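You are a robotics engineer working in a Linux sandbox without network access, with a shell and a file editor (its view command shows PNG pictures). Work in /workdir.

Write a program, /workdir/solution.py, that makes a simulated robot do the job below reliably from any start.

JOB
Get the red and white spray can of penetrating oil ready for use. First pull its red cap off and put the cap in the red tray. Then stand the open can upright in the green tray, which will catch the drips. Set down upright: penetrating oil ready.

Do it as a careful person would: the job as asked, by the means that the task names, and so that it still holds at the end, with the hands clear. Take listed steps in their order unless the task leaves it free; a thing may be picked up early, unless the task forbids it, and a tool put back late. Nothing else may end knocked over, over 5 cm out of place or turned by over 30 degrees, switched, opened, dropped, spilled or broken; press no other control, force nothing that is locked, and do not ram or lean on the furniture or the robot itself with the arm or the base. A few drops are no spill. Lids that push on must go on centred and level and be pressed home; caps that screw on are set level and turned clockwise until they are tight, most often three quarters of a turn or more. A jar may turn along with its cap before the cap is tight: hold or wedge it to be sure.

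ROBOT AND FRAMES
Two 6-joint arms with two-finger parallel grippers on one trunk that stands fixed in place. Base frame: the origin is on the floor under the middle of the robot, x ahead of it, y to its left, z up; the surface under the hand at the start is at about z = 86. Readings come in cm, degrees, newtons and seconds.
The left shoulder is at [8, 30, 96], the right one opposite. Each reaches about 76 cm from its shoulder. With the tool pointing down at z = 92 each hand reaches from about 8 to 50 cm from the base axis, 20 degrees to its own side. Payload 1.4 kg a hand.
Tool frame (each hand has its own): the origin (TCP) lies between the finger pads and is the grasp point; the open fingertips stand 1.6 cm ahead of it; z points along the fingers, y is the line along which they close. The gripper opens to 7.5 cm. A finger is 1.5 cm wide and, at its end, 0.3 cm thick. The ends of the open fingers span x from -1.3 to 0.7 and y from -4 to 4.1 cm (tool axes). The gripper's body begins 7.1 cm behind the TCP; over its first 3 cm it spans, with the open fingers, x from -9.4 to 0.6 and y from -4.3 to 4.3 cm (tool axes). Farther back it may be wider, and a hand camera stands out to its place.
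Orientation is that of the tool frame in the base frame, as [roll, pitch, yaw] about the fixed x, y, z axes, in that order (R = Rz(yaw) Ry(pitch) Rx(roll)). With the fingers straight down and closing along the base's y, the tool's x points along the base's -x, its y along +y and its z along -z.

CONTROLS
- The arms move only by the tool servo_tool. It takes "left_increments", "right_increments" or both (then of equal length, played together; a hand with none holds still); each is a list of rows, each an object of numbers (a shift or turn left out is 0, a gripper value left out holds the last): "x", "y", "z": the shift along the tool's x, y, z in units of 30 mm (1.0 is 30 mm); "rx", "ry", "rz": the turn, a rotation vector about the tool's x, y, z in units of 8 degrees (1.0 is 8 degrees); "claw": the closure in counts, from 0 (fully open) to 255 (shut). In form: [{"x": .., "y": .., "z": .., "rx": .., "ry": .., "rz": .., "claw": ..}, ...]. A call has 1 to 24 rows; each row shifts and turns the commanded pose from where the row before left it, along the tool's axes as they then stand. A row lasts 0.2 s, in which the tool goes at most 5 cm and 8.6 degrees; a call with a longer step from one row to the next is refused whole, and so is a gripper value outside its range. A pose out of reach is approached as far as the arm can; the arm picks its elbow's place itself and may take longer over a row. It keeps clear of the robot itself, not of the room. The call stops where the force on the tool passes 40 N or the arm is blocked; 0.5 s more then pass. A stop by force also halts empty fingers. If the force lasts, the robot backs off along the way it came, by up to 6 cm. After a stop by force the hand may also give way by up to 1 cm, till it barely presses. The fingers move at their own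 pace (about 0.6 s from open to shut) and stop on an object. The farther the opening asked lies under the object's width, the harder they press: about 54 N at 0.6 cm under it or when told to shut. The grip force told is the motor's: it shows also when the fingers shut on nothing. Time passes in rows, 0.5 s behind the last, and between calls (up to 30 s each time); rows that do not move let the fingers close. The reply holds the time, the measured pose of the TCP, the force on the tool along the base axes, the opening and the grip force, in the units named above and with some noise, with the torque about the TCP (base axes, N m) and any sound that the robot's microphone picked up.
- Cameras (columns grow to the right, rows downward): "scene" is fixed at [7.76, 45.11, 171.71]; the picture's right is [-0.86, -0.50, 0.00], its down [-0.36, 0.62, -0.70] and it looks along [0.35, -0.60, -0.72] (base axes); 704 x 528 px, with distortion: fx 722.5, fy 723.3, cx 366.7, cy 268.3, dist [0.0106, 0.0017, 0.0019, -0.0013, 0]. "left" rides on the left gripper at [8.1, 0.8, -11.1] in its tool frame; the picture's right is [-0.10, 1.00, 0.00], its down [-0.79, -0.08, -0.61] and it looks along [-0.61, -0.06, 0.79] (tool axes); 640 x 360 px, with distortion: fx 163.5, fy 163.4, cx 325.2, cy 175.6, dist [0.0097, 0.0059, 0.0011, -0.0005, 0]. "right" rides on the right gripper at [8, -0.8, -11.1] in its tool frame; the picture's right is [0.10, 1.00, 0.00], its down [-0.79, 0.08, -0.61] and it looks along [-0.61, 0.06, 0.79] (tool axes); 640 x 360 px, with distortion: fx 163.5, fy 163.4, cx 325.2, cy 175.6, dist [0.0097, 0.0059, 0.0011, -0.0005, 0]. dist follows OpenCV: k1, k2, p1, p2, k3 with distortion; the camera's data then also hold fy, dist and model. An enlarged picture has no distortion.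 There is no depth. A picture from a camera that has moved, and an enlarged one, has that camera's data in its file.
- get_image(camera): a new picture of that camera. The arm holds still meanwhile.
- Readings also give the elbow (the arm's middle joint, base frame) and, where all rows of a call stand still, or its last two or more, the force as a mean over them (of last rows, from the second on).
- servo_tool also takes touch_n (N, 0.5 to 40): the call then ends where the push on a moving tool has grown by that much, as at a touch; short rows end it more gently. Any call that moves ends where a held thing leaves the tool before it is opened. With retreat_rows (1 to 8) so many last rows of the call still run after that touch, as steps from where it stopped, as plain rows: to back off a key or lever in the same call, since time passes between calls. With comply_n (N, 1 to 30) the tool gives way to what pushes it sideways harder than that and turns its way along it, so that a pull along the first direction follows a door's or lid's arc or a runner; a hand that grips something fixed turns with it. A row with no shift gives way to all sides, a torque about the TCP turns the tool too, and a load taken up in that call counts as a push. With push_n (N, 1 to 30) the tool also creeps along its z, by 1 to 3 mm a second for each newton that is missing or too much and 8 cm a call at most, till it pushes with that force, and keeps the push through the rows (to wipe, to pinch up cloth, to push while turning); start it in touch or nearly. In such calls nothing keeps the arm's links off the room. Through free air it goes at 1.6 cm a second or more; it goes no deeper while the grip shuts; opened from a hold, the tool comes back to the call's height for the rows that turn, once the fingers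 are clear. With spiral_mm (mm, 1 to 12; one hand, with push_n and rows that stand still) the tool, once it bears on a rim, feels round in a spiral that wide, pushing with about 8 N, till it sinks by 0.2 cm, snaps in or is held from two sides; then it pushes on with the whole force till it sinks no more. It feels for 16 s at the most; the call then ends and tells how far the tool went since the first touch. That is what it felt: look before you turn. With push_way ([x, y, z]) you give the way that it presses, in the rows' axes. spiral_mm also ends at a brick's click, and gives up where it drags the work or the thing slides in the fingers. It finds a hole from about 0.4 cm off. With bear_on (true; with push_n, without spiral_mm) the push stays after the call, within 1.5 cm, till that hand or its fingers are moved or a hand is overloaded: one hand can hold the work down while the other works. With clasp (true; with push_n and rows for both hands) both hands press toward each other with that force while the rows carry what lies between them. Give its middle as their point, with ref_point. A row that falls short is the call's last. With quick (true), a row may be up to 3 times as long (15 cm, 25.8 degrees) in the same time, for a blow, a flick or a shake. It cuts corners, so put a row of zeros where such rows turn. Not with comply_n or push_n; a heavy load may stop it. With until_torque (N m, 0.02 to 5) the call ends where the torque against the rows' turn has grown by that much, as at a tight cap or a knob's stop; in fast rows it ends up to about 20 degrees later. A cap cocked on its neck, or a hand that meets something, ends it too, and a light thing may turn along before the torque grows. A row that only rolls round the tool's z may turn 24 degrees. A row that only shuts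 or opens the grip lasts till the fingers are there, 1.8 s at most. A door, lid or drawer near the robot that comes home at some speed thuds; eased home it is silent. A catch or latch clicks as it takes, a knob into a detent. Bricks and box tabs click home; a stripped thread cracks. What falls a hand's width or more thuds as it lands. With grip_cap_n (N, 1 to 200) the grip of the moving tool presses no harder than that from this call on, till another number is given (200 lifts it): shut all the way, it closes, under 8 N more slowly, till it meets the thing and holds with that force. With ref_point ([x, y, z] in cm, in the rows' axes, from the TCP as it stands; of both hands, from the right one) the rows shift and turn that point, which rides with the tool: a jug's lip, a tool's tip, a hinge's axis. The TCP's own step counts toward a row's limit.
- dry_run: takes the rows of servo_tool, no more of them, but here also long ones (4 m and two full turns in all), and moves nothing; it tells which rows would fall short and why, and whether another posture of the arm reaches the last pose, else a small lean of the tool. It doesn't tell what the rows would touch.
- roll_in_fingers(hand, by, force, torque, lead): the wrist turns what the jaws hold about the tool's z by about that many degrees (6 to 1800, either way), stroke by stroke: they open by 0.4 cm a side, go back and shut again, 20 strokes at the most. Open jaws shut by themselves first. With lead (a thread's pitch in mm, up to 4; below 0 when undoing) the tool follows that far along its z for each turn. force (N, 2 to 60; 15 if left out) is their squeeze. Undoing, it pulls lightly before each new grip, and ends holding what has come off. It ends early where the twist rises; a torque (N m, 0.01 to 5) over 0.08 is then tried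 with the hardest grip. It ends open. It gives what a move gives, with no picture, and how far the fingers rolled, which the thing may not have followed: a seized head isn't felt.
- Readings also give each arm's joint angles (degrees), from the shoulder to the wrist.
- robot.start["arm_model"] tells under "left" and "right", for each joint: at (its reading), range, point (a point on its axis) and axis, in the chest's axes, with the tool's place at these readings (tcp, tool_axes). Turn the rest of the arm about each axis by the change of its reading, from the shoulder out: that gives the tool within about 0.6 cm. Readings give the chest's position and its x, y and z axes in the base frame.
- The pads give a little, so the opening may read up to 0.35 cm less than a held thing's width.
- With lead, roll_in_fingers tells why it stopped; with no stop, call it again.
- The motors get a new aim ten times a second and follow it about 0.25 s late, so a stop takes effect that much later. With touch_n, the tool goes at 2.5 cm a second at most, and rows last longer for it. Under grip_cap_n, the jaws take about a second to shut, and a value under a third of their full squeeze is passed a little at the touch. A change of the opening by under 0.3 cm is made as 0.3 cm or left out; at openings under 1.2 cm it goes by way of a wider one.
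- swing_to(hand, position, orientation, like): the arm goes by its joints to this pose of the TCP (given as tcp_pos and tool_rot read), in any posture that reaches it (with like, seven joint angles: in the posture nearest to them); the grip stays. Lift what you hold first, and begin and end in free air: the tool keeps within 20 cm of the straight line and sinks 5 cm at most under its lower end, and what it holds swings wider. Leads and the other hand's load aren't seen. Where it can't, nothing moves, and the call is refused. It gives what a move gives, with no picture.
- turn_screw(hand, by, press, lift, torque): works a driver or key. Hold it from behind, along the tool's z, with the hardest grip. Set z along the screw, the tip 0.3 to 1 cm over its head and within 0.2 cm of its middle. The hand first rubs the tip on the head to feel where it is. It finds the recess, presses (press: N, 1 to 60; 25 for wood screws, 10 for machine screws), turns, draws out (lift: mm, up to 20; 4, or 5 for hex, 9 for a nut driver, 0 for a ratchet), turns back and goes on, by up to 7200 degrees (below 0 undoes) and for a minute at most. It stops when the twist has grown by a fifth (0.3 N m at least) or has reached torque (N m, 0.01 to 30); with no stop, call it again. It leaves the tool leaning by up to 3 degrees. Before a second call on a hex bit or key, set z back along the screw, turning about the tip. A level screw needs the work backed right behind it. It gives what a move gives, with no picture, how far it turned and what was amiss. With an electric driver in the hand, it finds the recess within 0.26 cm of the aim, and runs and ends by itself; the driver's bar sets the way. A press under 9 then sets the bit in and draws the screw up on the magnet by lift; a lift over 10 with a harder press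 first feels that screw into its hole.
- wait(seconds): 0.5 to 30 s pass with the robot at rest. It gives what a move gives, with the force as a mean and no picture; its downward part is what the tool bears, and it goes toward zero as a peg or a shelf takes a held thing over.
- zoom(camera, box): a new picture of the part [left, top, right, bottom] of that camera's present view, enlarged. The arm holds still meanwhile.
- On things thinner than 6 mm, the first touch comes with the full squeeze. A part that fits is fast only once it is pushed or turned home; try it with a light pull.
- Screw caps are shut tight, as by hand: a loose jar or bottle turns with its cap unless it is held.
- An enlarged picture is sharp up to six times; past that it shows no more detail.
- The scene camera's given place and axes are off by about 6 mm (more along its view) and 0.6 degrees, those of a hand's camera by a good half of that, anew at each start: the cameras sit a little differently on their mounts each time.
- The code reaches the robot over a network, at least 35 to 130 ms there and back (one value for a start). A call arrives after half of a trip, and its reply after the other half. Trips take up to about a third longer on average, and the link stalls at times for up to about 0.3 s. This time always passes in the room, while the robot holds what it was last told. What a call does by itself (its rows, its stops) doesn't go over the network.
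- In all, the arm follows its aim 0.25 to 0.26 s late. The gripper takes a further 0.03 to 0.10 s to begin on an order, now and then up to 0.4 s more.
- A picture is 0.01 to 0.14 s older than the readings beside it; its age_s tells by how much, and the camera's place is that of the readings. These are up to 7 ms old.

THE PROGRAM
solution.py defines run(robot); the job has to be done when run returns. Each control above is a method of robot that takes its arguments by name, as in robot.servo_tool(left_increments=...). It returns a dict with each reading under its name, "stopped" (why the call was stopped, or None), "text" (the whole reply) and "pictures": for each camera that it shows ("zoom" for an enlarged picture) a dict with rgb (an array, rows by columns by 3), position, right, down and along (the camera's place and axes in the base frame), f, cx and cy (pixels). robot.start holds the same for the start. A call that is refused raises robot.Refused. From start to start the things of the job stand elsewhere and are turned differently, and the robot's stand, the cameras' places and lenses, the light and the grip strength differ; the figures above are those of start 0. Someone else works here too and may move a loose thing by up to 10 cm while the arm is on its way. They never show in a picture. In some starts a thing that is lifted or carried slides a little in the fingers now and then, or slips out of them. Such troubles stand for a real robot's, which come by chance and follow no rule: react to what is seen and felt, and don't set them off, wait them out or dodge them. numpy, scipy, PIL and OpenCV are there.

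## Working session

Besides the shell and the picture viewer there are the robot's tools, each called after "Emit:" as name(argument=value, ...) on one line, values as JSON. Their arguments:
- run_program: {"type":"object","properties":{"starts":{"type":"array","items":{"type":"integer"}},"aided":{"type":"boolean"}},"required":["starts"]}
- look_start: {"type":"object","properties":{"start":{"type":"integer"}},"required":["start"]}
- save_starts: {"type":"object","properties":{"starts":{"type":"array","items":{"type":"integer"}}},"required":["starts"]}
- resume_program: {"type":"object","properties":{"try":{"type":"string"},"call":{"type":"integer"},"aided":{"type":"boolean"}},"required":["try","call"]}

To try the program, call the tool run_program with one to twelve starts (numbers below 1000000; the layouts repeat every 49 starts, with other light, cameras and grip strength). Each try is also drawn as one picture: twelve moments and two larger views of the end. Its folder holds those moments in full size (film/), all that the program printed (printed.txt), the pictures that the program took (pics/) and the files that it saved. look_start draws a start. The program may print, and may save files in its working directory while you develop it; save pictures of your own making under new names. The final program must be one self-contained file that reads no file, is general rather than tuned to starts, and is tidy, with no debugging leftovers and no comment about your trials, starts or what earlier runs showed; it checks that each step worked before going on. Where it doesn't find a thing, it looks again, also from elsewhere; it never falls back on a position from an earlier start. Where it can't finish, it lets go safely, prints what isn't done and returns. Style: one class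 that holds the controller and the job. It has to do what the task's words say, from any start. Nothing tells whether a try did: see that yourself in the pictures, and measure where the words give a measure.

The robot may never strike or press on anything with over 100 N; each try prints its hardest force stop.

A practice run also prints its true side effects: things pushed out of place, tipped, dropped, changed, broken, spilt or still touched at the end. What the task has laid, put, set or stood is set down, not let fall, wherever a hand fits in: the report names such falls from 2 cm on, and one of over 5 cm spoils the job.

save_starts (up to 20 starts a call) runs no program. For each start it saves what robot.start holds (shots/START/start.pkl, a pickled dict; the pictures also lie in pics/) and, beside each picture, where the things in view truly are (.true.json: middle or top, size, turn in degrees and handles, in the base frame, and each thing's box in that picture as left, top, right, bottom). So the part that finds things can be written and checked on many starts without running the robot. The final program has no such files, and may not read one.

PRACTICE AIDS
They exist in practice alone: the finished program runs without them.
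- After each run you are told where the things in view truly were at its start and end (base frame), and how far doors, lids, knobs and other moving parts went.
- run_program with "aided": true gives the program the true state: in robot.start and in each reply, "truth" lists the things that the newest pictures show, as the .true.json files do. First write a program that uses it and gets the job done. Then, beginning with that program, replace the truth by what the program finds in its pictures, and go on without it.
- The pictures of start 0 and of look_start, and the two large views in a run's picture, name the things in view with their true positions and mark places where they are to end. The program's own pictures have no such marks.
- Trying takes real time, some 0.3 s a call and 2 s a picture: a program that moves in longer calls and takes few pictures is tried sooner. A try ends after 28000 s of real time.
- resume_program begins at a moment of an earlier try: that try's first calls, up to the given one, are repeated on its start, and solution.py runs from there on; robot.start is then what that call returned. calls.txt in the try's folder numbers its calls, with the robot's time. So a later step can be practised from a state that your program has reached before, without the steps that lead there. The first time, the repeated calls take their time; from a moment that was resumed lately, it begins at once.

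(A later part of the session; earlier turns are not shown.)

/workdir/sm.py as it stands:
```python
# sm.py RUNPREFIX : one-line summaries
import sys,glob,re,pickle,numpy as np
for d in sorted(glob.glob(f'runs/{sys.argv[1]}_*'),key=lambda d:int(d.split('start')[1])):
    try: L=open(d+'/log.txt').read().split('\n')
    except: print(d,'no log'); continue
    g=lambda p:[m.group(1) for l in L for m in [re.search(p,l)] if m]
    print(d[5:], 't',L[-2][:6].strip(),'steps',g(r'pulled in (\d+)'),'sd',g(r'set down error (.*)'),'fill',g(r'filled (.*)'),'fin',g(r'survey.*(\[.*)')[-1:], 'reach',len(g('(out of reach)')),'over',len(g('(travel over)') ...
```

Emit:
run_program(starts=[13,15,16,17,19,20,21,23,24,25,26,27], aided=true)

```text
start 13: the program ran to its end; ended at 357 s after 263 calls; force stops 0; side effects: none; picture: runs/019_start13/film.png
truly, at the start (base frame, cm): penetrating oil can middle [52.7, 12.0, 94.1], turned 176.0 degrees; reject tray top [55.7, 29.7, 86.4], turned 177.0 degrees; good tray top [58.8, -11.9, 86.4], turned 86.0 degrees; red reject tray middle [55.7, 29.7, 87.5], turned 177.0 degrees; lid middle [52.7, 12.0, 101.3], turned 176.0 degrees; green pass tray middle [58.8, -11.9, 87.5], turned 86.0 degrees; pliers middle [70.3, -28.2, 86.8], turned -80.0 degrees; insulating tape middle [72.0, -41.0, 86.9], turned -90.0 degrees; scorched ring middle [71.0, 16.0, 86.3], turned -90.0 degrees; socket screw middle [68.5, 7.9, 86.5], turned -102.0 degrees; spring clip middle [71.5, 49.6, 86.6], turned -85.0 degrees; hex key middle [71.0, -5.0, 86.2], turned -82.0 degrees; spring clip middle [73.2, 49.8, 86.6], turned 88.0 degrees; scorched ring middle [76.0, 14.8, 86.3], turned -90.0 degrees; spring clip middle [71.4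, 54.5, 86.6], turned 91.0 degrees; steel setting disc middle [80.0, -30.0, 86.5], turned -90.0 degrees
truly, at the end (base frame, cm): penetrating oil can middle [58.8, -11.4, 94.5], turned 166.0 degrees; reject tray top [56.1, 29.4, 86.4], turned 177.0 degrees; lid middle [56.8, 29.2, 88.7], turned -138.0 degrees; red reject tray middle [56.1, 29.4, 87.5], turned 177.0 degrees; green pass tray middle [59.0, -11.8, 87.5], turned 86.0 degrees
truly, parts that move: parts scale tare button slides from 0 (shut) to 2 (open) mm: -0 at the start, -0 to -0 on the way, -0 at the end; hand valve lever turns from -20 (shut) to 20 (open) degrees: -20 at the start, -20 to -20 on the way, -20 at the end; throttle knob turns from -90 (shut) to 90 (open) degrees: 90 at the start, 90 to 90 on the way, 90 at the end; gauge plunger slides from 0 (shut) to 40 (open) mm: -0 at the start, -0 to -0 on the way, -0 at the end
Setback: the open can is not where it was.
Setback: the open can is not where it was.
Setback: the open can is not where it was.
Setback: the open can is not where it was.
Setback: the open can is not where it was.
Setback: the open can is not where it was.
Setback: the open can is not where it was.
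Setback: the open can is not where it was.
Setback: the open can is not where it was.
Not done: the can does not stand in the green tray.

start 15: the program ran to its end; ended at 143 s after 120 calls; force stops 0; side effects: none; picture: runs/019_start15/film.png
truly, at the start (base frame, cm): penetrating oil can middle [58.5, 7.7, 94.1], turned -77.0 degrees; reject tray top [57.5, 20.4, 86.4], turned -24.0 degrees; good tray top [58.2, -25.9, 86.4], turned -114.0 degrees; green pass tray middle [58.2, -25.9, 87.5], turned -114.0 degrees; red reject tray middle [57.5, 20.4, 87.5], turned -24.0 degrees; pliers middle [70.3, -28.2, 86.8], turned -80.0 degrees; lid middle [58.5, 7.7, 101.3], turned -77.0 degrees; insulating tape middle [72.0, -41.0, 86.9], turned -90.0 degrees; scorched ring middle [71.0, 16.0, 86.3], turned -90.0 degrees; socket screw middle [68.5, 7.9, 86.5], turned -102.0 degrees; hex key middle [71.0, -5.0, 86.2], turned -82.0 degrees; scorched ring middle [76.0, 14.8, 86.3], turned -90.0 degrees; steel setting disc middle [80.0, -30.0, 86.5], turned -90.0 degrees; yellow clip tray middle [75.0, 52.0, 87.5], turned -90.0 degrees; socket screw middle [73.7, 5.4, 86.5], turned -66.0 degrees; socket screw middle [77.2, 9.8, 86.5], turned -21.0 degrees
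truly, at the end (base frame, cm): penetrating oil can middle [58.9, -25.9, 94.5], turned -112.0 degrees; reject tray top [57.9, 20.1, 86.4], turned -24.0 degrees; good tray top [58.4, -25.8, 86.4], turned -114.0 degrees; lid middle [57.4, 19.0, 88.7], turned -47.0 degrees; green pass tray middle [58.4, -25.8, 87.5], turned -114.0 degrees; red reject tray middle [57.9, 20.1, 87.5], turned -24.0 degrees
truly, parts that move: parts scale tare button slides from 0 (shut) to 2 (open) mm: -0 at the start, -0 to -0 on the way, -0 at the end; gauge plunger slides from 0 (shut) to 40 (open) mm: -0 at the start, -0 to -0 on the way, -0 at the end; throttle knob turns from -90 (shut) to 90 (open) degrees: 90 at the start, 90 to 90 on the way, 90 at the end
Penetrating oil ready.

start 16: the program ran to its end; ended at 159 s after 137 calls; force stops 0; side effects: none; picture: runs/019_start16/film.png
truly, at the start (base frame, cm): penetrating oil can middle [52.3, -10.9, 94.1], turned 117.0 degrees; reject tray top [37.9, 13.4, 86.4], turned 109.0 degrees; good tray top [47.7, -29.1, 86.4], turned 7.0 degrees; red reject tray middle [37.9, 13.4, 87.5], turned 109.0 degrees; green pass tray middle [47.7, -29.1, 87.5], turned 7.0 degrees; scorched ring middle [61.0, 11.0, 86.3], turned -90.0 degrees; pliers middle [60.3, -33.2, 86.8], turned -80.0 degrees; yellow clip tray middle [65.0, 47.0, 87.5], turned -90.0 degrees; lid middle [52.3, -10.9, 101.3], turned 117.0 degrees; socket screw middle [58.5, 2.9, 86.5], turned -102.0 degrees; scorched ring middle [66.0, 9.8, 86.3], turned -90.0 degrees; hex key middle [61.0, -10.0, 86.2], turned -82.0 degrees; spring clip middle [68.6, 49.7, 86.6], turned -88.0 degrees; insulating tape middle [62.0, -46.0, 86.9],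 turned -90.0 degrees; socket screw middle [67.2, 4.8, 86.5], turned -21.0 degrees; air silencer middle [77.0, 33.0, 91.0], turned -90.0 degrees
truly, at the end (base frame, cm): penetrating oil can middle [48.7, -29.1, 94.5], turned 63.0 degrees; reject tray top [38.2, 13.2, 86.4], turned 109.0 degrees; good tray top [48.3, -29.0, 86.4], turned 7.0 degrees; lid middle [38.0, 12.6, 88.7], turned 123.0 degrees; green pass tray middle [48.3, -29.0, 87.5], turned 7.0 degrees; red reject tray middle [38.2, 13.2, 87.5], turned 109.0 degrees; pliers middle [60.3, -33.2, 86.8], turned -80.0 degrees; insulating tape middle [62.0, -46.0, 86.9], turned -90.0 degrees; hex key middle [61.0, -10.0, 86.2], turned -82.0 degrees; scorched ring middle [61.0, 11.0, 86.3], turned -90.0 degrees
truly, parts that move: gauge plunger slides from 0 (shut) to 40 (open) mm: -0 at the start, -0 to -0 on the way, -0 at the end; throttle knob turns from -90 (shut) to 90 (open) degrees: 90 at the start, 90 to 90 on the way, 90 at the end; hand valve lever turns from -20 (shut) to 20 (open) degrees: -20 at the start, -20 to -20 on the way, -20 at the end
Setback: the right hand has lost its load.
Penetrating oil ready.

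start 17: the program ran to its end; ended at 349 s after 265 calls; force stops 0; side effects: reject tray was pushed out of place; picture: runs/019_start17/film.png
truly, at the start (base frame, cm): penetrating oil can middle [42.2, 2.7, 94.1], turned -126.0 degrees; reject tray top [53.7, 22.4, 86.4], turned -162.0 degrees; good tray top [50.3, -23.3, 86.4], turned -107.0 degrees; green pass tray middle [50.3, -23.3, 87.5], turned -107.0 degrees; red reject tray middle [53.7, 22.4, 87.5], turned -162.0 degrees; pliers middle [65.3, -38.2, 86.8], turned -80.0 degrees; hex key middle [66.0, -15.0, 86.2], turned -82.0 degrees; lid middle [42.2, 2.7, 101.3], turned -126.0 degrees; yellow clip tray middle [70.0, 42.0, 87.5], turned -90.0 degrees; spanner middle [72.0, -19.0, 86.4], turned -94.0 degrees; insulating tape middle [67.0, -51.0, 86.9], turned -90.0 degrees; scorched ring middle [66.0, 6.0, 86.3], turned -90.0 degrees; steel setting disc middle [75.0, -40.0, 86.5], turned -90.0 degrees; socket screw middle [63.5, -2.1, 86.5], turned -102.0 degrees; socket screw middle [68.7, -4.6, 86.5], turned -66.0 degrees; scorched ring middle [71.0, 4.8, 86.3], turned -90.0 degrees
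truly, at the end (base frame, cm): penetrating oil can middle [43.9, 3.1, 94.1], turned -115.0 degrees; reject tray top [61.0, 29.3, 86.4], turned 141.0 degrees; good tray top [50.3, -23.3, 86.4], turned -107.0 degrees; green pass tray middle [50.3, -23.3, 87.5], turned -107.0 degrees; lid middle [58.8, 20.5, 88.3], turned -163.0 degrees; red reject tray middle [61.0, 29.3, 87.5], turned 141.0 degrees; pliers middle [65.3, -38.2, 86.8], turned -80.0 degrees
truly, parts that move: blue release sleeve slides from 0 (shut) to 5 (open) mm: -0 at the start, -0 to -0 on the way, -0 at the end; clip feeder switch turns from -22 (shut) to 22 (open) degrees: -22 at the start, -22 to -22 on the way, -22 at the end
Setback: the load has slid in the right hand.
Setback: the load came down on something.
Setback: the cap is not where it was.
Setback: the cap is not where it was.
Setback: the cap is not where it was.
Setback: the cap is not where it was.
Setback: the fingers missed the cap.
Setback: the red tray has been moved.
Setback: the cap is not where it was.
Setback: the cap is not where it was.
Not done: the cap is not in the red tray; the can does not stand in the green tray.

start 19: the program ran to its end; ended at 139 s after 114 calls; force stops 0; side effects: none; picture: runs/019_start19/film.png
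truly, at the start (base frame, cm): penetrating oil can middle [53.5, -8.1, 94.1], turned 30.0 degrees; reject tray top [52.4, 30.8, 86.4], turned -25.0 degrees; good tray top [67.0, -17.5, 86.4], turned 178.0 degrees; red reject tray middle [52.4, 30.8, 87.5], turned -25.0 degrees; lid middle [53.5, -8.1, 101.3], turned 30.0 degrees; green pass tray middle [67.0, -17.5, 87.5], turned 178.0 degrees; pliers middle [75.3, -33.2, 86.8], turned -80.0 degrees; hex key middle [76.0, -10.0, 86.2], turned -82.0 degrees; insulating tape middle [77.0, -46.0, 86.9], turned -90.0 degrees; scorched ring middle [76.0, 11.0, 86.3], turned -90.0 degrees; spring clip middle [76.4, 49.5, 86.6], turned 91.0 degrees; spring clip middle [80.0, 45.0, 86.6], turned -92.0 degrees; spring clip middle [78.2, 49.5, 86.6], turned -89.0 degrees; socket screw middle [73.5, 2.9, 86.5], turned -102.0 degrees; yellow clip tray middle [80.0, 47.0, 87.5], turned -90.0 degrees; spring clip middle [81.8, 44.8, 86.6], turned -87.0 degrees
truly, at the end (base frame, cm): penetrating oil can middle [67.3, -18.0, 94.5], turned 19.0 degrees; reject tray top [52.7, 30.3, 86.4], turned -24.0 degrees; lid middle [52.8, 29.3, 88.7], turned 78.0 degrees; red reject tray middle [52.7, 30.3, 87.5], turned -24.0 degrees
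truly, parts that move: hand valve lever turns from -20 (shut) to 20 (open) degrees: -20 at the start, -20 to -20 on the way, -20 at the end; throttle knob turns from -90 (shut) to 90 (open) degrees: 90 at the start, 90 to 90 on the way, 90 at the end
Penetrating oil ready.

start 20: the program ran to its end; ended at 178 s after 148 calls; force stops 0; side effects: none; picture: runs/019_start20/film.png
truly, at the start (base frame, cm): penetrating oil can middle [57.2, -5.5, 94.1], turned -121.0 degrees; reject tray top [55.1, 12.9, 86.4], turned -136.0 degrees; good tray top [60.9, -18.4, 86.4], turned -8.0 degrees; red reject tray middle [55.1, 12.9, 87.5], turned -136.0 degrees; green pass tray middle [60.9, -18.4, 87.5], turned -8.0 degrees; pliers middle [70.3, -38.2, 86.8], turned -80.0 degrees; lid middle [57.2, -5.5, 101.3], turned -121.0 degrees; hex key middle [71.0, -15.0, 86.2], turned -82.0 degrees; yellow clip tray middle [75.0, 42.0, 87.5], turned -90.0 degrees; insulating tape middle [72.0, -51.0, 86.9], turned -90.0 degrees; spanner middle [77.0, -19.0, 86.4], turned -94.0 degrees; scorched ring middle [71.0, 6.0, 86.3], turned -90.0 degrees; socket screw middle [68.5, -2.1, 86.5], turned -102.0 degrees; socket screw middle [73.7, -4.6, 86.5], turned -66.0 degrees; scorched ring middle [76.0, 4.8, 86.3], turned -90.0 degrees; blue ring tray middle [75.0, 57.0, 87.7], turned -90.0 degrees
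truly, at the end (base frame, cm): penetrating oil can middle [61.8, -17.8, 94.5], turned -115.0 degrees; reject tray top [55.4, 12.7, 86.4], turned -137.0 degrees; lid middle [54.5, 12.8, 88.7], turned -68.0 degrees; red reject tray middle [55.4, 12.7, 87.5], turned -137.0 degrees; green pass tray middle [61.1, -18.4, 87.5], turned -7.0 degrees
truly, parts that move: ring feeder switch turns from -22 (shut) to 22 (open) degrees: -22 at the start, -22 to -22 on the way, -22 at the end; hand valve lever turns from -20 (shut) to 20 (open) degrees: -20 at the start, -20 to -20 on the way, -20 at the end; throttle knob turns from -90 (shut) to 90 (open) degrees: 90 at the start, 90 to 90 on the way, 90 at the end
Setback: the load has slid in the right hand.
Penetrating oil ready.

start 21: the program ran to its end; ended at 203 s after 161 calls; force stops 0; side effects: none; picture: runs/019_start21/film.png
truly, at the start (base frame, cm): penetrating oil can middle [60.8, -5.2, 94.1], turned 144.0 degrees; reject tray top [66.4, 20.6, 86.4], turned 171.0 degrees; good tray top [44.6, -6.8, 86.4], turned -3.0 degrees; green pass tray middle [44.6, -6.8, 87.5], turned -3.0 degrees; red reject tray middle [66.4, 20.6, 87.5], turned 171.0 degrees; pliers middle [70.3, -33.2, 86.8], turned -80.0 degrees; lid middle [60.8, -5.2, 101.3], turned 144.0 degrees; spring clip middle [71.5, 44.6, 86.6], turned -85.0 degrees; hex key middle [71.0, -10.0, 86.2], turned -82.0 degrees; insulating tape middle [72.0, -46.0, 86.9], turned -90.0 degrees; spring clip middle [73.2, 44.8, 86.6], turned 88.0 degrees; scorched ring middle [71.0, 11.0, 86.3], turned -90.0 degrees; spring clip middle [71.4, 49.5, 86.6], turned 91.0 degrees; spring clip middle [75.0, 45.0, 86.6], turned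 -92.0 degrees; spring clip middle [73.2, 49.5, 86.6], turned -89.0 degrees; yellow clip tray middle [75.0, 47.0, 87.5], turned -90.0 degrees
truly, at the end (base frame, cm): penetrating oil can middle [44.5, -6.7, 94.5], turned 146.0 degrees; good tray top [44.8, -6.6, 86.4], turned -4.0 degrees; green pass tray middle [44.8, -6.6, 87.5], turned -4.0 degrees
Setback: the load has slid in the right hand.
Penetrating oil ready.

start 23: the program ran to its end; ended at 187 s after 155 calls; force stops 0; side effects: none; picture: runs/019_start23/film.png
truly, at the start (base frame, cm): penetrating oil can middle [47.7, -3.9, 94.1], turned 72.0 degrees; reject tray top [50.1, 14.7, 86.4], turned 161.0 degrees; good tray top [41.4, -17.3, 86.4], turned -106.0 degrees; green pass tray middle [41.4, -17.3, 87.5], turned -106.0 degrees; red reject tray middle [50.1, 14.7, 87.5], turned 161.0 degrees; pliers middle [65.3, -28.2, 86.8], turned -80.0 degrees; insulating tape middle [67.0, -41.0, 86.9], turned -90.0 degrees; scorched ring middle [66.0, 16.0, 86.3], turned -90.0 degrees; lid middle [47.7, -3.9, 101.3], turned 72.0 degrees; socket screw middle [63.5, 7.9, 86.5], turned -102.0 degrees; hex key middle [66.0, -5.0, 86.2], turned -82.0 degrees; scorched ring middle [71.0, 14.8, 86.3], turned -90.0 degrees; steel setting disc middle [75.0, -30.0, 86.5], turned -90.0 degrees; yellow clip tray middle [70.0, 52.0, 87.5], turned -90.0 degrees; socket screw middle [68.7, 5.4, 86.5], turned -66.0 degrees; socket screw middle [72.2, 9.8, 86.5], turned -21.0 degrees
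truly, at the end (base frame, cm): penetrating oil can middle [42.1, -17.3, 94.5], turned 108.0 degrees; reject tray top [50.4, 14.4, 86.4], turned 161.0 degrees; good tray top [41.7, -17.1, 86.4], turned -106.0 degrees; green pass tray middle [41.7, -17.1, 87.5], turned -106.0 degrees; lid middle [50.5, 14.2, 88.7], turned 158.0 degrees; red reject tray middle [50.4, 14.4, 87.5], turned 161.0 degrees; pliers middle [65.3, -28.2, 86.8], turned -80.0 degrees
truly, parts that move: parts scale tare button slides from 0 (shut) to 2 (open) mm: -0 at the start, -0 to -0 on the way, -0 at the end
Setback: the load has slid in the right hand.
Penetrating oil ready.

start 24: the program ran to its end; ended at 130 s after 111 calls; force stops 0; side effects: none; picture: runs/019_start24/film.png
truly, at the start (base frame, cm): penetrating oil can middle [48.8, -0.7, 94.1], turned 33.0 degrees; reject tray top [48.5, 17.7, 86.4], turned -78.0 degrees; good tray top [53.6, -26.7, 86.4], turned -175.0 degrees; green pass tray middle [53.6, -26.7, 87.5], turned -175.0 degrees; red reject tray middle [48.5, 17.7, 87.5], turned -78.0 degrees; pliers middle [70.3, -38.2, 86.8], turned -80.0 degrees; lid middle [48.8, -0.7, 101.3], turned 33.0 degrees; hex key middle [71.0, -15.0, 86.2], turned -82.0 degrees; yellow clip tray middle [75.0, 42.0, 87.5], turned -90.0 degrees; spanner middle [77.0, -19.0, 86.4], turned -94.0 degrees; insulating tape middle [72.0, -51.0, 86.9], turned -90.0 degrees; scorched ring middle [71.0, 6.0, 86.3], turned -90.0 degrees; socket screw middle [68.5, -2.1, 86.5], turned -102.0 degrees; steel setting disc middle [80.0, -40.0, 86.5], turned -90.0 degrees; socket screw middle [73.7, -4.6, 86.5], turned -66.0 degrees; blue ring tray middle [75.0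, 57.0, 87.7], turned -90.0 degrees
truly, at the end (base frame, cm): penetrating oil can middle [53.8, -26.8, 94.5], turned -4.0 degrees; reject tray top [48.5, 17.1, 86.4], turned -78.0 degrees; good tray top [53.8, -26.5, 86.4], turned -175.0 degrees; lid middle [48.3, 17.0, 88.7], turned 58.0 degrees; red reject tray middle [48.5, 17.1, 87.5], turned -78.0 degrees; green pass tray middle [53.8, -26.5, 87.5], turned -175.0 degrees
Penetrating oil ready.

start 25: the program ran to its end; ended at 135 s after 116 calls; force stops 0; side effects: none; picture: runs/019_start25/film.png
truly, at the start (base frame, cm): penetrating oil can middle [52.4, -6.4, 94.1], turned -124.0 degrees; reject tray top [54.3, 26.0, 86.4], turned -3.0 degrees; good tray top [55.2, -25.8, 86.4], turned 104.0 degrees; red reject tray middle [54.3, 26.0, 87.5], turned -3.0 degrees; green pass tray middle [55.2, -25.8, 87.5], turned 104.0 degrees; lid middle [52.4, -6.4, 101.3], turned -124.0 degrees; pliers middle [70.3, -38.2, 86.8], turned -80.0 degrees; spring clip middle [71.5, 39.6, 86.6], turned -85.0 degrees; hex key middle [71.0, -15.0, 86.2], turned -82.0 degrees; spring clip middle [71.4, 44.5, 86.6], turned 91.0 degrees; spring clip middle [73.2, 39.8, 86.6], turned 88.0 degrees; spring clip middle [75.0, 40.0, 86.6], turned -92.0 degrees; yellow clip tray middle [75.0, 42.0, 87.5], turned -90.0 degrees; insulating tape middle [72.0, -51.0, 86.9], turned -90.0 degrees; spanner middle [77.0, -19.0, 86.4], turned -94.0 degrees; scorched ring middle [71.0, 6.0, 86.3], turned -90.0 degrees
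truly, at the end (base frame, cm): penetrating oil can middle [55.9, -25.8, 94.5], turned -134.0 degrees; reject tray top [54.7, 25.6, 86.4], turned -3.0 degrees; good tray top [55.5, -25.7, 86.4], turned 103.0 degrees; lid middle [55.0, 25.3, 88.7], turned -61.0 degrees; red reject tray middle [54.7, 25.6, 87.5], turned -3.0 degrees; green pass tray middle [55.5, -25.7, 87.5], turned 103.0 degrees
truly, parts that move: throttle knob turns from -90 (shut) to 90 (open) degrees: 90 at the start, 90 to 90 on the way, 90 at the end; gauge plunger slides from 0 (shut) to 40 (open) mm: -0 at the start, -0 to -0 on the way, -0 at the end
Penetrating oil ready.

start 26: the program ran to its end; ended at 149 s after 124 calls; force stops 0; side effects: none; picture: runs/019_start26/film.png
truly, at the start (base frame, cm): penetrating oil can middle [43.2, -9.6, 94.1], turned 102.0 degrees; reject tray top [44.8, 4.9, 86.4], turned -41.0 degrees; good tray top [42.9, -29.2, 86.4], turned -81.0 degrees; green pass tray middle [42.9, -29.2, 87.5], turned -81.0 degrees; red reject tray middle [44.8, 4.9, 87.5], turned -41.0 degrees; lid middle [43.2, -9.6, 101.3], turned 102.0 degrees; yellow clip tray middle [65.0, 42.0, 87.5], turned -90.0 degrees; pliers middle [60.3, -38.2, 86.8], turned -80.0 degrees; scorched ring middle [61.0, 6.0, 86.3], turned -90.0 degrees; hex key middle [61.0, -15.0, 86.2], turned -82.0 degrees; scorched ring middle [66.0, 4.8, 86.3], turned -90.0 degrees; socket screw middle [58.5, -2.1, 86.5], turned -102.0 degrees; blue ring tray middle [65.0, 57.0, 87.7], turned -90.0 degrees; insulating tape middle [62.0, -51.0, 86.9], turned -90.0 degrees; spanner middle [67.0, -19.0, 86.4], turned -94.0 degrees; seal ring middle [67.3, 56.9, 86.7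], turned -80.0 degrees
truly, at the end (base frame, cm): penetrating oil can middle [43.6, -29.5, 94.5], turned 129.0 degrees; reject tray top [44.9, 4.5, 86.4], turned -41.0 degrees; good tray top [43.1, -29.2, 86.4], turned -81.0 degrees; green pass tray middle [43.1, -29.2, 87.5], turned -81.0 degrees; lid middle [44.9, 3.9, 88.7], turned -175.0 degrees; red reject tray middle [44.9, 4.5, 87.5], turned -41.0 degrees; pliers middle [60.3, -38.2, 86.8], turned -80.0 degrees; hex key middle [61.0, -15.0, 86.2], turned -82.0 degrees; yellow clip tray middle [65.0, 42.0, 87.5], turned -90.0 degrees; insulating tape middle [62.0, -51.0, 86.9], turned -90.0 degrees
Penetrating oil ready.

start 27: the program ran to its end; ended at 135 s after 113 calls; force stops 0; side effects: none; picture: runs/019_start27/film.png
truly, at the start (base frame, cm): penetrating oil can middle [47.7, 2.5, 94.1], turned 64.0 degrees; reject tray top [51.7, 15.1, 86.4], turned -10.0 degrees; good tray top [43.3, -16.6, 86.4], turned -92.0 degrees; green pass tray middle [43.3, -16.6, 87.5], turned -92.0 degrees; red reject tray middle [51.7, 15.1, 87.5], turned -10.0 degrees; scorched ring middle [66.0, 16.0, 86.3], turned -90.0 degrees; lid middle [47.7, 2.5, 101.3], turned 64.0 degrees; socket screw middle [63.5, 7.9, 86.5], turned -102.0 degrees; scorched ring middle [71.0, 14.8, 86.3], turned -90.0 degrees; hex key middle [66.0, -5.0, 86.2], turned -82.0 degrees; steel setting disc middle [75.0, -30.0, 86.5], turned -90.0 degrees; yellow clip tray middle [70.0, 52.0, 87.5], turned -90.0 degrees; socket screw middle [68.7, 5.4, 86.5], turned -66.0 degrees; socket screw middle [72.2, 9.8, 86.5], turned -21.0 degrees; spanner middle [72.0, -9.0, 86.4], turned -94.0 degrees; spring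 clip middle [73.6, 50.1, 86.6], turned 86.0 degrees
truly, at the end (base frame, cm): penetrating oil can middle [44.2, -17.1, 94.5], turned 84.0 degrees; reject tray top [52.1, 14.7, 86.4], turned -10.0 degrees; good tray top [43.6, -16.3, 86.4], turned -92.0 degrees; green pass tray middle [43.6, -16.3, 87.5], turned -92.0 degrees; lid middle [52.5, 14.3, 88.7], turned 134.0 degrees; red reject tray middle [52.1, 14.7, 87.5], turned -10.0 degrees; pliers middle [65.3, -28.2, 86.8], turned -80.0 degrees
truly, parts that move: parts scale tare button slides from 0 (shut) to 2 (open) mm: -0 at the start, -0 to -0 on the way, -0 at the end; throttle knob turns from -90 (shut) to 90 (open) degrees: 90 at the start, 90 to 90 on the way, 90 at the end
Penetrating oil ready.
```

```bash
cd /workdir; python sm.py 019 | cut -c1-260; f=runs/019_start13/log.txt; n=$(grep -n "SETBACK" $f | head -1| cut -d: -f1); cut -c1-190 $f | sed -n "$((n-20)),$((n))p" | grep -v "gap 7"; echo; f=runs/019_start17/log.txt; grep -n SETBACK $f; n=$(grep -n "pulled in" $f | head -1| cut -d: -f1); cut -c1-190 $f | sed -n "$((n-3)),$((n+50))p"
```

```text
019_start13 t 356.8 steps ['7'] sd ['[ 0.01  0.4  -0.2 ]', '[ 0.81 -0.27  0.21]', '[ 0.43  0.38 -0.33]'] fill ['0.42', '0.42', '0.42', '0.42', '0.42', '0.42', '0.42', '0.42', '0.42', '0.42', '0.42'] fin ['[-15.35  -1.5    6.3 ]'] reach 0 over 0 ['the open can 
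019_start15 t 143.0 steps ['3'] sd ['[ 0.18  0.34 -0.1 ]', '[ 0.65 -0.62  0.52]', '[ 0.67  0.14 -0.31]'] fill ['0.48', '0.46'] fin ['[ 0.04 -0.21  0.  ]'] reach 0 over 1 
019_start16 t 158.6 steps ['3'] sd ['[ 0.39  0.16 -0.23]', '[ 0.51 -0.42  0.45]', '[ 0.94  0.11 -0.1 ]'] fill ['0.34', '0.39'] fin ['[ 0.26 -0.15 -0.  ]'] reach 0 over 0 ['the right hand has lost its load']
019_start17 t 348.8 steps ['3'] sd ['[ 0.35  0.44 -0.09]', '[ 0.83 -0.48  2.01]'] fill [] fin ['[23.37 14.    0.  ]'] reach 0 over 0 ['the load has slid in the right hand', 'the load came down on something', 'the cap is not where it was', 'the cap is not where
019_start19 t 139.2 steps ['3'] sd ['[0.08 0.37 0.27]', '[ 0.84 -0.31  0.15]', '[0.49 0.16 0.04]'] fill ['0.40', '0.47'] fin ['[ 0.34 -0.23 -0.  ]'] reach 0 over 0 
019_start20 t 178.4 steps ['4'] sd ['[ 0.12  0.1  -0.28]', '[ 0.48 -0.29 -1.44]', '[ 0.44  0.25 -0.22]'] fill ['0.47', '0.47'] fin ['[0.44 0.53 0.  ]'] reach 0 over 0 ['the load has slid in the right hand']
019_start21 t 202.7 steps ['3'] sd ['[0.12 0.34 0.35]', '[ 0.63 -0.2   1.54]', '[0.49 0.54 0.  ]'] fill ['0.33', '0.29'] fin ['[1.19 1.68 2.67]'] reach 2 over 3 ['the load has slid in the right hand']
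019_start23 t 186.9 steps ['4'] sd ['[ 0.43  0.5  -0.32]', '[ 0.62 -0.58  0.38]', '[ 0.9   0.21 -0.1 ]'] fill ['0.35', '0.35'] fin ['[-0.08 -0.68 -0.  ]'] reach 0 over 0 ['the load has slid in the right hand']
019_start24 t 130.2 steps ['3'] sd ['[0.27 0.47 0.56]', '[ 0.2  -0.28 -0.12]', '[0.61 0.31 0.39]'] fill ['0.35', '0.35'] fin ['[-0.13 -0.61  0.  ]'] reach 0 over 0 
019_start25 t 135.2 steps ['2'] sd ['[0.19 0.42 0.33]', '[ 0.58 -0.52  0.28]', '[ 0.67  0.15 -0.04]'] fill ['0.49', '0.56'] fin ['[-0.14  0.   -0.  ]'] reach 0 over 1 
019_start26 t 148.3 steps ['4'] sd ['[ 0.76  0.45 -0.22]', '[ 0.22 -0.53  0.08]', '[ 0.82 -0.06 -0.1 ]'] fill ['0.39', '0.39'] fin ['[-0.74  0.79 -0.  ]'] reach 0 over 1 
019_start27 t 134.9 steps ['3'] sd ['[0.42 0.31 0.96]', '[ 0.76 -0.49  0.46]', '[0.83 0.37 0.56]'] fill ['0.45', '0.44'] fin ['[ 0.29 -1.35 -5.5 ]'] reach 1 over 0 
 144.3   #33 scene open can [55.14 -7.75 86.  ] up [0. 0.] seen 0.08 score 0.48 err [-3.66  3.65 -0.4 ]
 144.3   #33 scene red [55.54 30.   86.  ] up [0. 0.] seen 0.99 score 1.0 err [-0.56  0.6  -0.  ]
 144.3   #33 scene green [ 58.1  -11.59  86.  ] up [ 0. -0.] seen 0.66 score 0.33 err [-0.9   0.21 -0.  ]
 149.1   #34 right open can [ 58.84 -27.3   92.4 ] up [-0.2 -0.2] seen 0.32 score 0.86 err [  0.04 -15.9    6.  ]
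 149.1   #34 right green [ 61.23 -11.27  85.05] up [2.1 1.5] seen 0.69 score 0.5 err [ 2.23  0.53 -0.95]
 154.6   #35 left green [ 62.92 -16.99  84.19] up [-2.6 -1.6] seen 0.58 score 0.45 err [ 3.92 -5.19 -1.81]
 154.6 filled 0.42
 154.6 survey capped False stowed True stood False [-15.65  -1.59   6.4 ]
 158.1   #36 scene red [55.55 30.   86.  ] up [0. 0.] seen 0.99 score 1.0 err [-0.55  0.6  -0.  ]
 158.1   #36 scene green [ 58.1  -11.59  86.  ] up [ 0. -0.] seen 0.64 score 0.32 err [-0.9   0.21 -0.  ]
 158.1   #37 right open can [ 63.85 -30.19  89.69] up [ 0.3 -0.6] seen 0.41 score 0.98 err [  5.05 -18.79   3.29]
 158.1 SETBACK the open can is not where it was

42:  34.5 SETBACK the load has slid in the right hand
157: 123.7 SETBACK the load came down on something
189: 165.3 SETBACK the cap is not where it was
203: 176.3 SETBACK the cap is not where it was
218: 188.5 SETBACK the cap is not where it was
232: 199.5 SETBACK the cap is not where it was
268: 226.9 SETBACK the fingers missed the cap
317: 268.4 SETBACK the red tray has been moved
350: 308.0 SETBACK the cap is not where it was
370: 330.4 SETBACK the cap is not where it was
  99.5 c87 r [43.27  2.48 94.94] h93 p7 r-4 e[0.11 0.2  1.22] L[-0.46 -0.71 -4.13] F[-3. -3. 10.] gap 6.5 g57  
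 100.6 c88 l [ 43.67   2.84 102.83] h-87 p38 r-0 e[ 0.27 -0.05  0.14] L[-0.35 -0.01  0.86] F[ 0. -1. -1.] gap 6.5 g33  ['heard: pop']
 101.8 c89 l [ 43.42   2.79 103.82] h-87 p37 r-0 e[ 0.02 -0.1  -0.01] L[-0.37  0.09  0.87] F[-2. -0. -2.] gap 6.5 g34  
 101.8 pulled in 3 steps
 103.3 c90 l [ 43.14   2.98 108.08] h-87 p37 r0 e[-0.26  0.09  0.95] L[-0.11 -0.   -0.08] F[-6.  1. -4.] gap 6.5 g33  
 104.5 c91 l [ 43.33   2.82 107.34] h-87 p38 r-0 e[-0.07 -0.07  0.21] L[-0.04  0.07 -0.29] F[-2.  1. -0.] gap 6.5 g33  
 106.3 c92 l [ 43.4    2.82 107.32] h-87 p38 r0 L[-0.11  0.07 -0.27] F[1. 0. 2.] gap 6.52 g18  
 108.0 c93 r [43.35  2.48 95.16] h93 p6 r-4 L[-0.12  0.01 -0.22] F[-4. -4.  1.] gap 6.5 g57  
 108.0   #32 left cap [ 43.42   2.44 104.41] up [ 0.4 -1.3] seen 0.90 score None err [ 0.22  0.24 -0.39] tilt 2
 108.0 grip left: red 0.97 moved [ 0.06 -0.   -0.05]
 110.3 c95 l [ 43.28  12.76 106.22] h-87 p38 r-1 e[ 0.4  -0.12 -0.91] L[-0.51  0.19  0.65] F[ 3. -1.  0.] gap 6.5 g17  
 110.3   #33 scene red [53.71 22.01 86.  ] up [-0. -0.] seen 0.58 score 1.0 err [ 0.01 -0.39 -0.  ]
 110.3   #33 scene green [ 50.39 -23.88  86.  ] up [-0. -0.] seen 0.76 score 0.99 err [ 0.09 -0.58 -0.  ]
 110.3   #33 scene open can [43.61  2.18 85.98] up [ 0. -0.] seen 0.91 score 0.96 err [ 0.01 -0.52 -0.12] tilt 2
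 110.3 put left 0.35 at -70.0
 112.8 c97 l [51.23 26.94 94.91] h-70 p38 r-1 e[-0.69 -0.08  0.56] L[0.18 0.27 0.09] F[-4. -2. -1.] gap 6.5 g18  
 112.8   #34 left cap [51.3  26.63 91.97] up [ 1.2 -2.1] seen 0.79 score None err [ 0.1  -0.07 -0.33] tilt 2
 112.8 grip left: red 1.00 moved [ 0.01 -0.01 -0.09]
 112.8   #34 left red [54.62 19.01 85.97] up [ 1.8 -0.5] seen 0.39 score 0.69 err [ 0.92 -3.39 -0.03]
 115.2 c99 l [54.91 19.7  93.9 ] h-70 p35 r-1 e[0.35 0.3  0.39] L[-0.17 -0.04 -0.3 ] F[-0.  1.  2.] gap 6.44 g14  
 115.2   #35 left cap [54.97 19.39 90.61] up [0.2 1. ] seen 1.00 score None err [ 0.17 -0.41 -0.39] tilt 3
 115.2 grip left: red 1.00 moved [-0.13 -0.03 -0.46]
 115.2   #35 left red [54.49 19.21 86.01] up [ 1.8 -0.5] seen 0.25 score None err [ 0.79 -3.19  0.01]
 116.7 c101 l [54.66 19.39 92.11] h-70 p37 r-1 e[ 0.14 -0.04  0.39] L[-0.31  0.   -0.69] F[-2.  0.  2.] gap 6.44 g15  
 117.9 c102 l [55.1  19.02 91.79] h-71 p35 r-0 e[ 0.58 -0.41  1.27] L[-0.89  0.41 -1.96] F[3. 2. 5.] gap 6.44 g14  
 119.0 c103 l [55.07 19.02 91.7 ] h-70 p35 r-0 e[ 0.55 -0.41  1.18] L[-1.43  0.81 -3.15] F[2. 1. 5.] gap 6.44 g15  
 120.2 c104 l [55.08 19.09 91.65] h-70 p35 r-0 e[ 0.56 -0.34  1.13] L[-1.99  1.15 -4.28] F[-1.  0.  8.] gap 6.44 g15  
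 121.5 c105 l [55.08 19.22 91.48] h-70 p36 r-0 e[ 0.56 -0.21  1.03] L[-2.55  1.36 -5.31] F[-2.  2.  9.] gap 6.44 g15  
 123.7 c106 l [55.24 19.03 91.72] h-70 p35 r-0 L[-0.16  0.19 -0.24] F[-4.  1.  0.] gap 6.44 g15  
 123.7 set down error [ 0.83 -0.48  2.01]
 123.7   #36 left cap [55.32 18.69 88.38] up [-0.7  2.6] seen 0.66 score None err [ 0.22 -0.31 -0.52] tilt 5
 123.7 grip left: red 1.00 moved [ 0.04 -0.01 -0.05]
 123.7 SETBACK the load came down on something
 125.0 c108 l [55.24 19.01 93.87] h-70 p38 r-2 e[-0.12  0.06  0.07] L[-0.04  0.13 -0.31] F[-9. -0. -2.] gap 6.44 g15  
 126.5 c109 l [56.21 13.1  93.64] h-70 p38 r-2 e[-0.15  0.15 -0.16] L[ 0.1  -0.02 -0.16] F[-6.  1. -1.] gap 6.44 g15  
 128.1 c110 l [56.8  12.9  91.21] h-70 p37 r-1 e[ 0.44 -0.05  0.61] L[-0.34  0.03 -0.77] F[0. 1. 2.] gap 6.44 g14  
 129.4 c111 l [56.39 12.93 89.79] h-70 p37 r-1 e[ 0.03 -0.02 -0.22] L[-0.38  0.05 -0.55] F[1. 0. 2.] gap 6.44 g14  
 130.8 c112 l [56.38 12.9  88.97] h-70 p37 r-1 e[ 0.02 -0.05  0.38] L[-0.4   0.09 -0.93] F[3. 1. 2.] gap 6.44 g15  
 132.2 c113 l [56.75 12.73 88.79] h-70 p36 r-1 e[ 0.39 -0.22  1.02] L[-0.8   0.31 -1.95] F[-1.  0.  4.] gap 6.44 g14  
 133.5 c114 l [56.84 12.73 89.  ] h-70 p36 r-1 L[-0.09  0.   -0.21] F[-5.  1. -0.] gap 6.44 g15  
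 134.7 c115 l [56.98 12.69 89.13] h-70 p36 r-1 L[-0.14  0.04 -0.13] F[-5.  1.  0.] gap 6.44 g14  
 137.1 c116 l [56.99 12.76 89.15] h-70 p36 r-0 F[-1.  1.  0.] gap 7.51 g0  
 138.4 c117 l [56.57 12.99 89.85] h-70 p37 r-2 e[-0.25 -0.24 -1.5 ] F[ 1. -1. -3.] gap 7.51 g0  
 139.6 c118 l [56.95 13.09 91.81] h-70 p36 r0 e[ 0.13 -0.14  0.46] F[ 2. -1. -1.] gap 7.51 g0  
 141.3 c119 l [56.22 16.15 92.62] h-69 p36 r1 e[0.45 0.11 0.27] F[ 5. -0. -0.] gap 7.51 g0  
 142.7 c120 l [53.21 22.3  94.79] h-70 p37 r-1 e[-0.3   0.16 -0.86] F[ 0.  0. -2.] gap 7.51 g0  
 146.5 c121 l [ 25.93  32.22 104.32] h-1 p44 r-0 e[-0.07  0.22  0.32] F[ 1.  1. -2.] gap 7.51 g0  
 147.8 c122 r [43.57  2.79 95.03] h94 p8 r-3 e[-0.   -0.15  1.08] L[-0.2   0.11 -1.29] F[-3. -4.  4.] gap 6.5 g58  
 149.0 c123 r [43.69  2.81 95.1 ] h93 p8 r-3 L[-0.12 -0.02 -0.07] F[-1. -2.  2.] gap 6.5 g57  
 150.1 c124 r [43.83  2.88 95.13] h93 p8 r-2 L[-0.14 -0.07 -0.03] F[-1. -1.  2.] gap 6.5 g58  
 151.5 c125 r [43.82  2.89 95.14] h93 p8 r-2 F[-1. -2.  1.] gap 7.49 g0  
 152.9 c126 r [43.76  2.61 96.21] h93 p8 r-2 e[-0.08  0.22 -1.13] F[-1.  1. -2.] gap 7.49 g0  
 154.0 c127 r [43.75  2.34 97.39] h93 p8 r-2 e[-0.09 -0.05  0.05] F[-0.  2. -3.] gap 7.49 g0  
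 155.6 c128 r [44.31 -0.5  98.7 ] h93 p7 r-3 e[0.32 0.11 0.36] F[0. 1. 0.] gap 7.49 g0  
```

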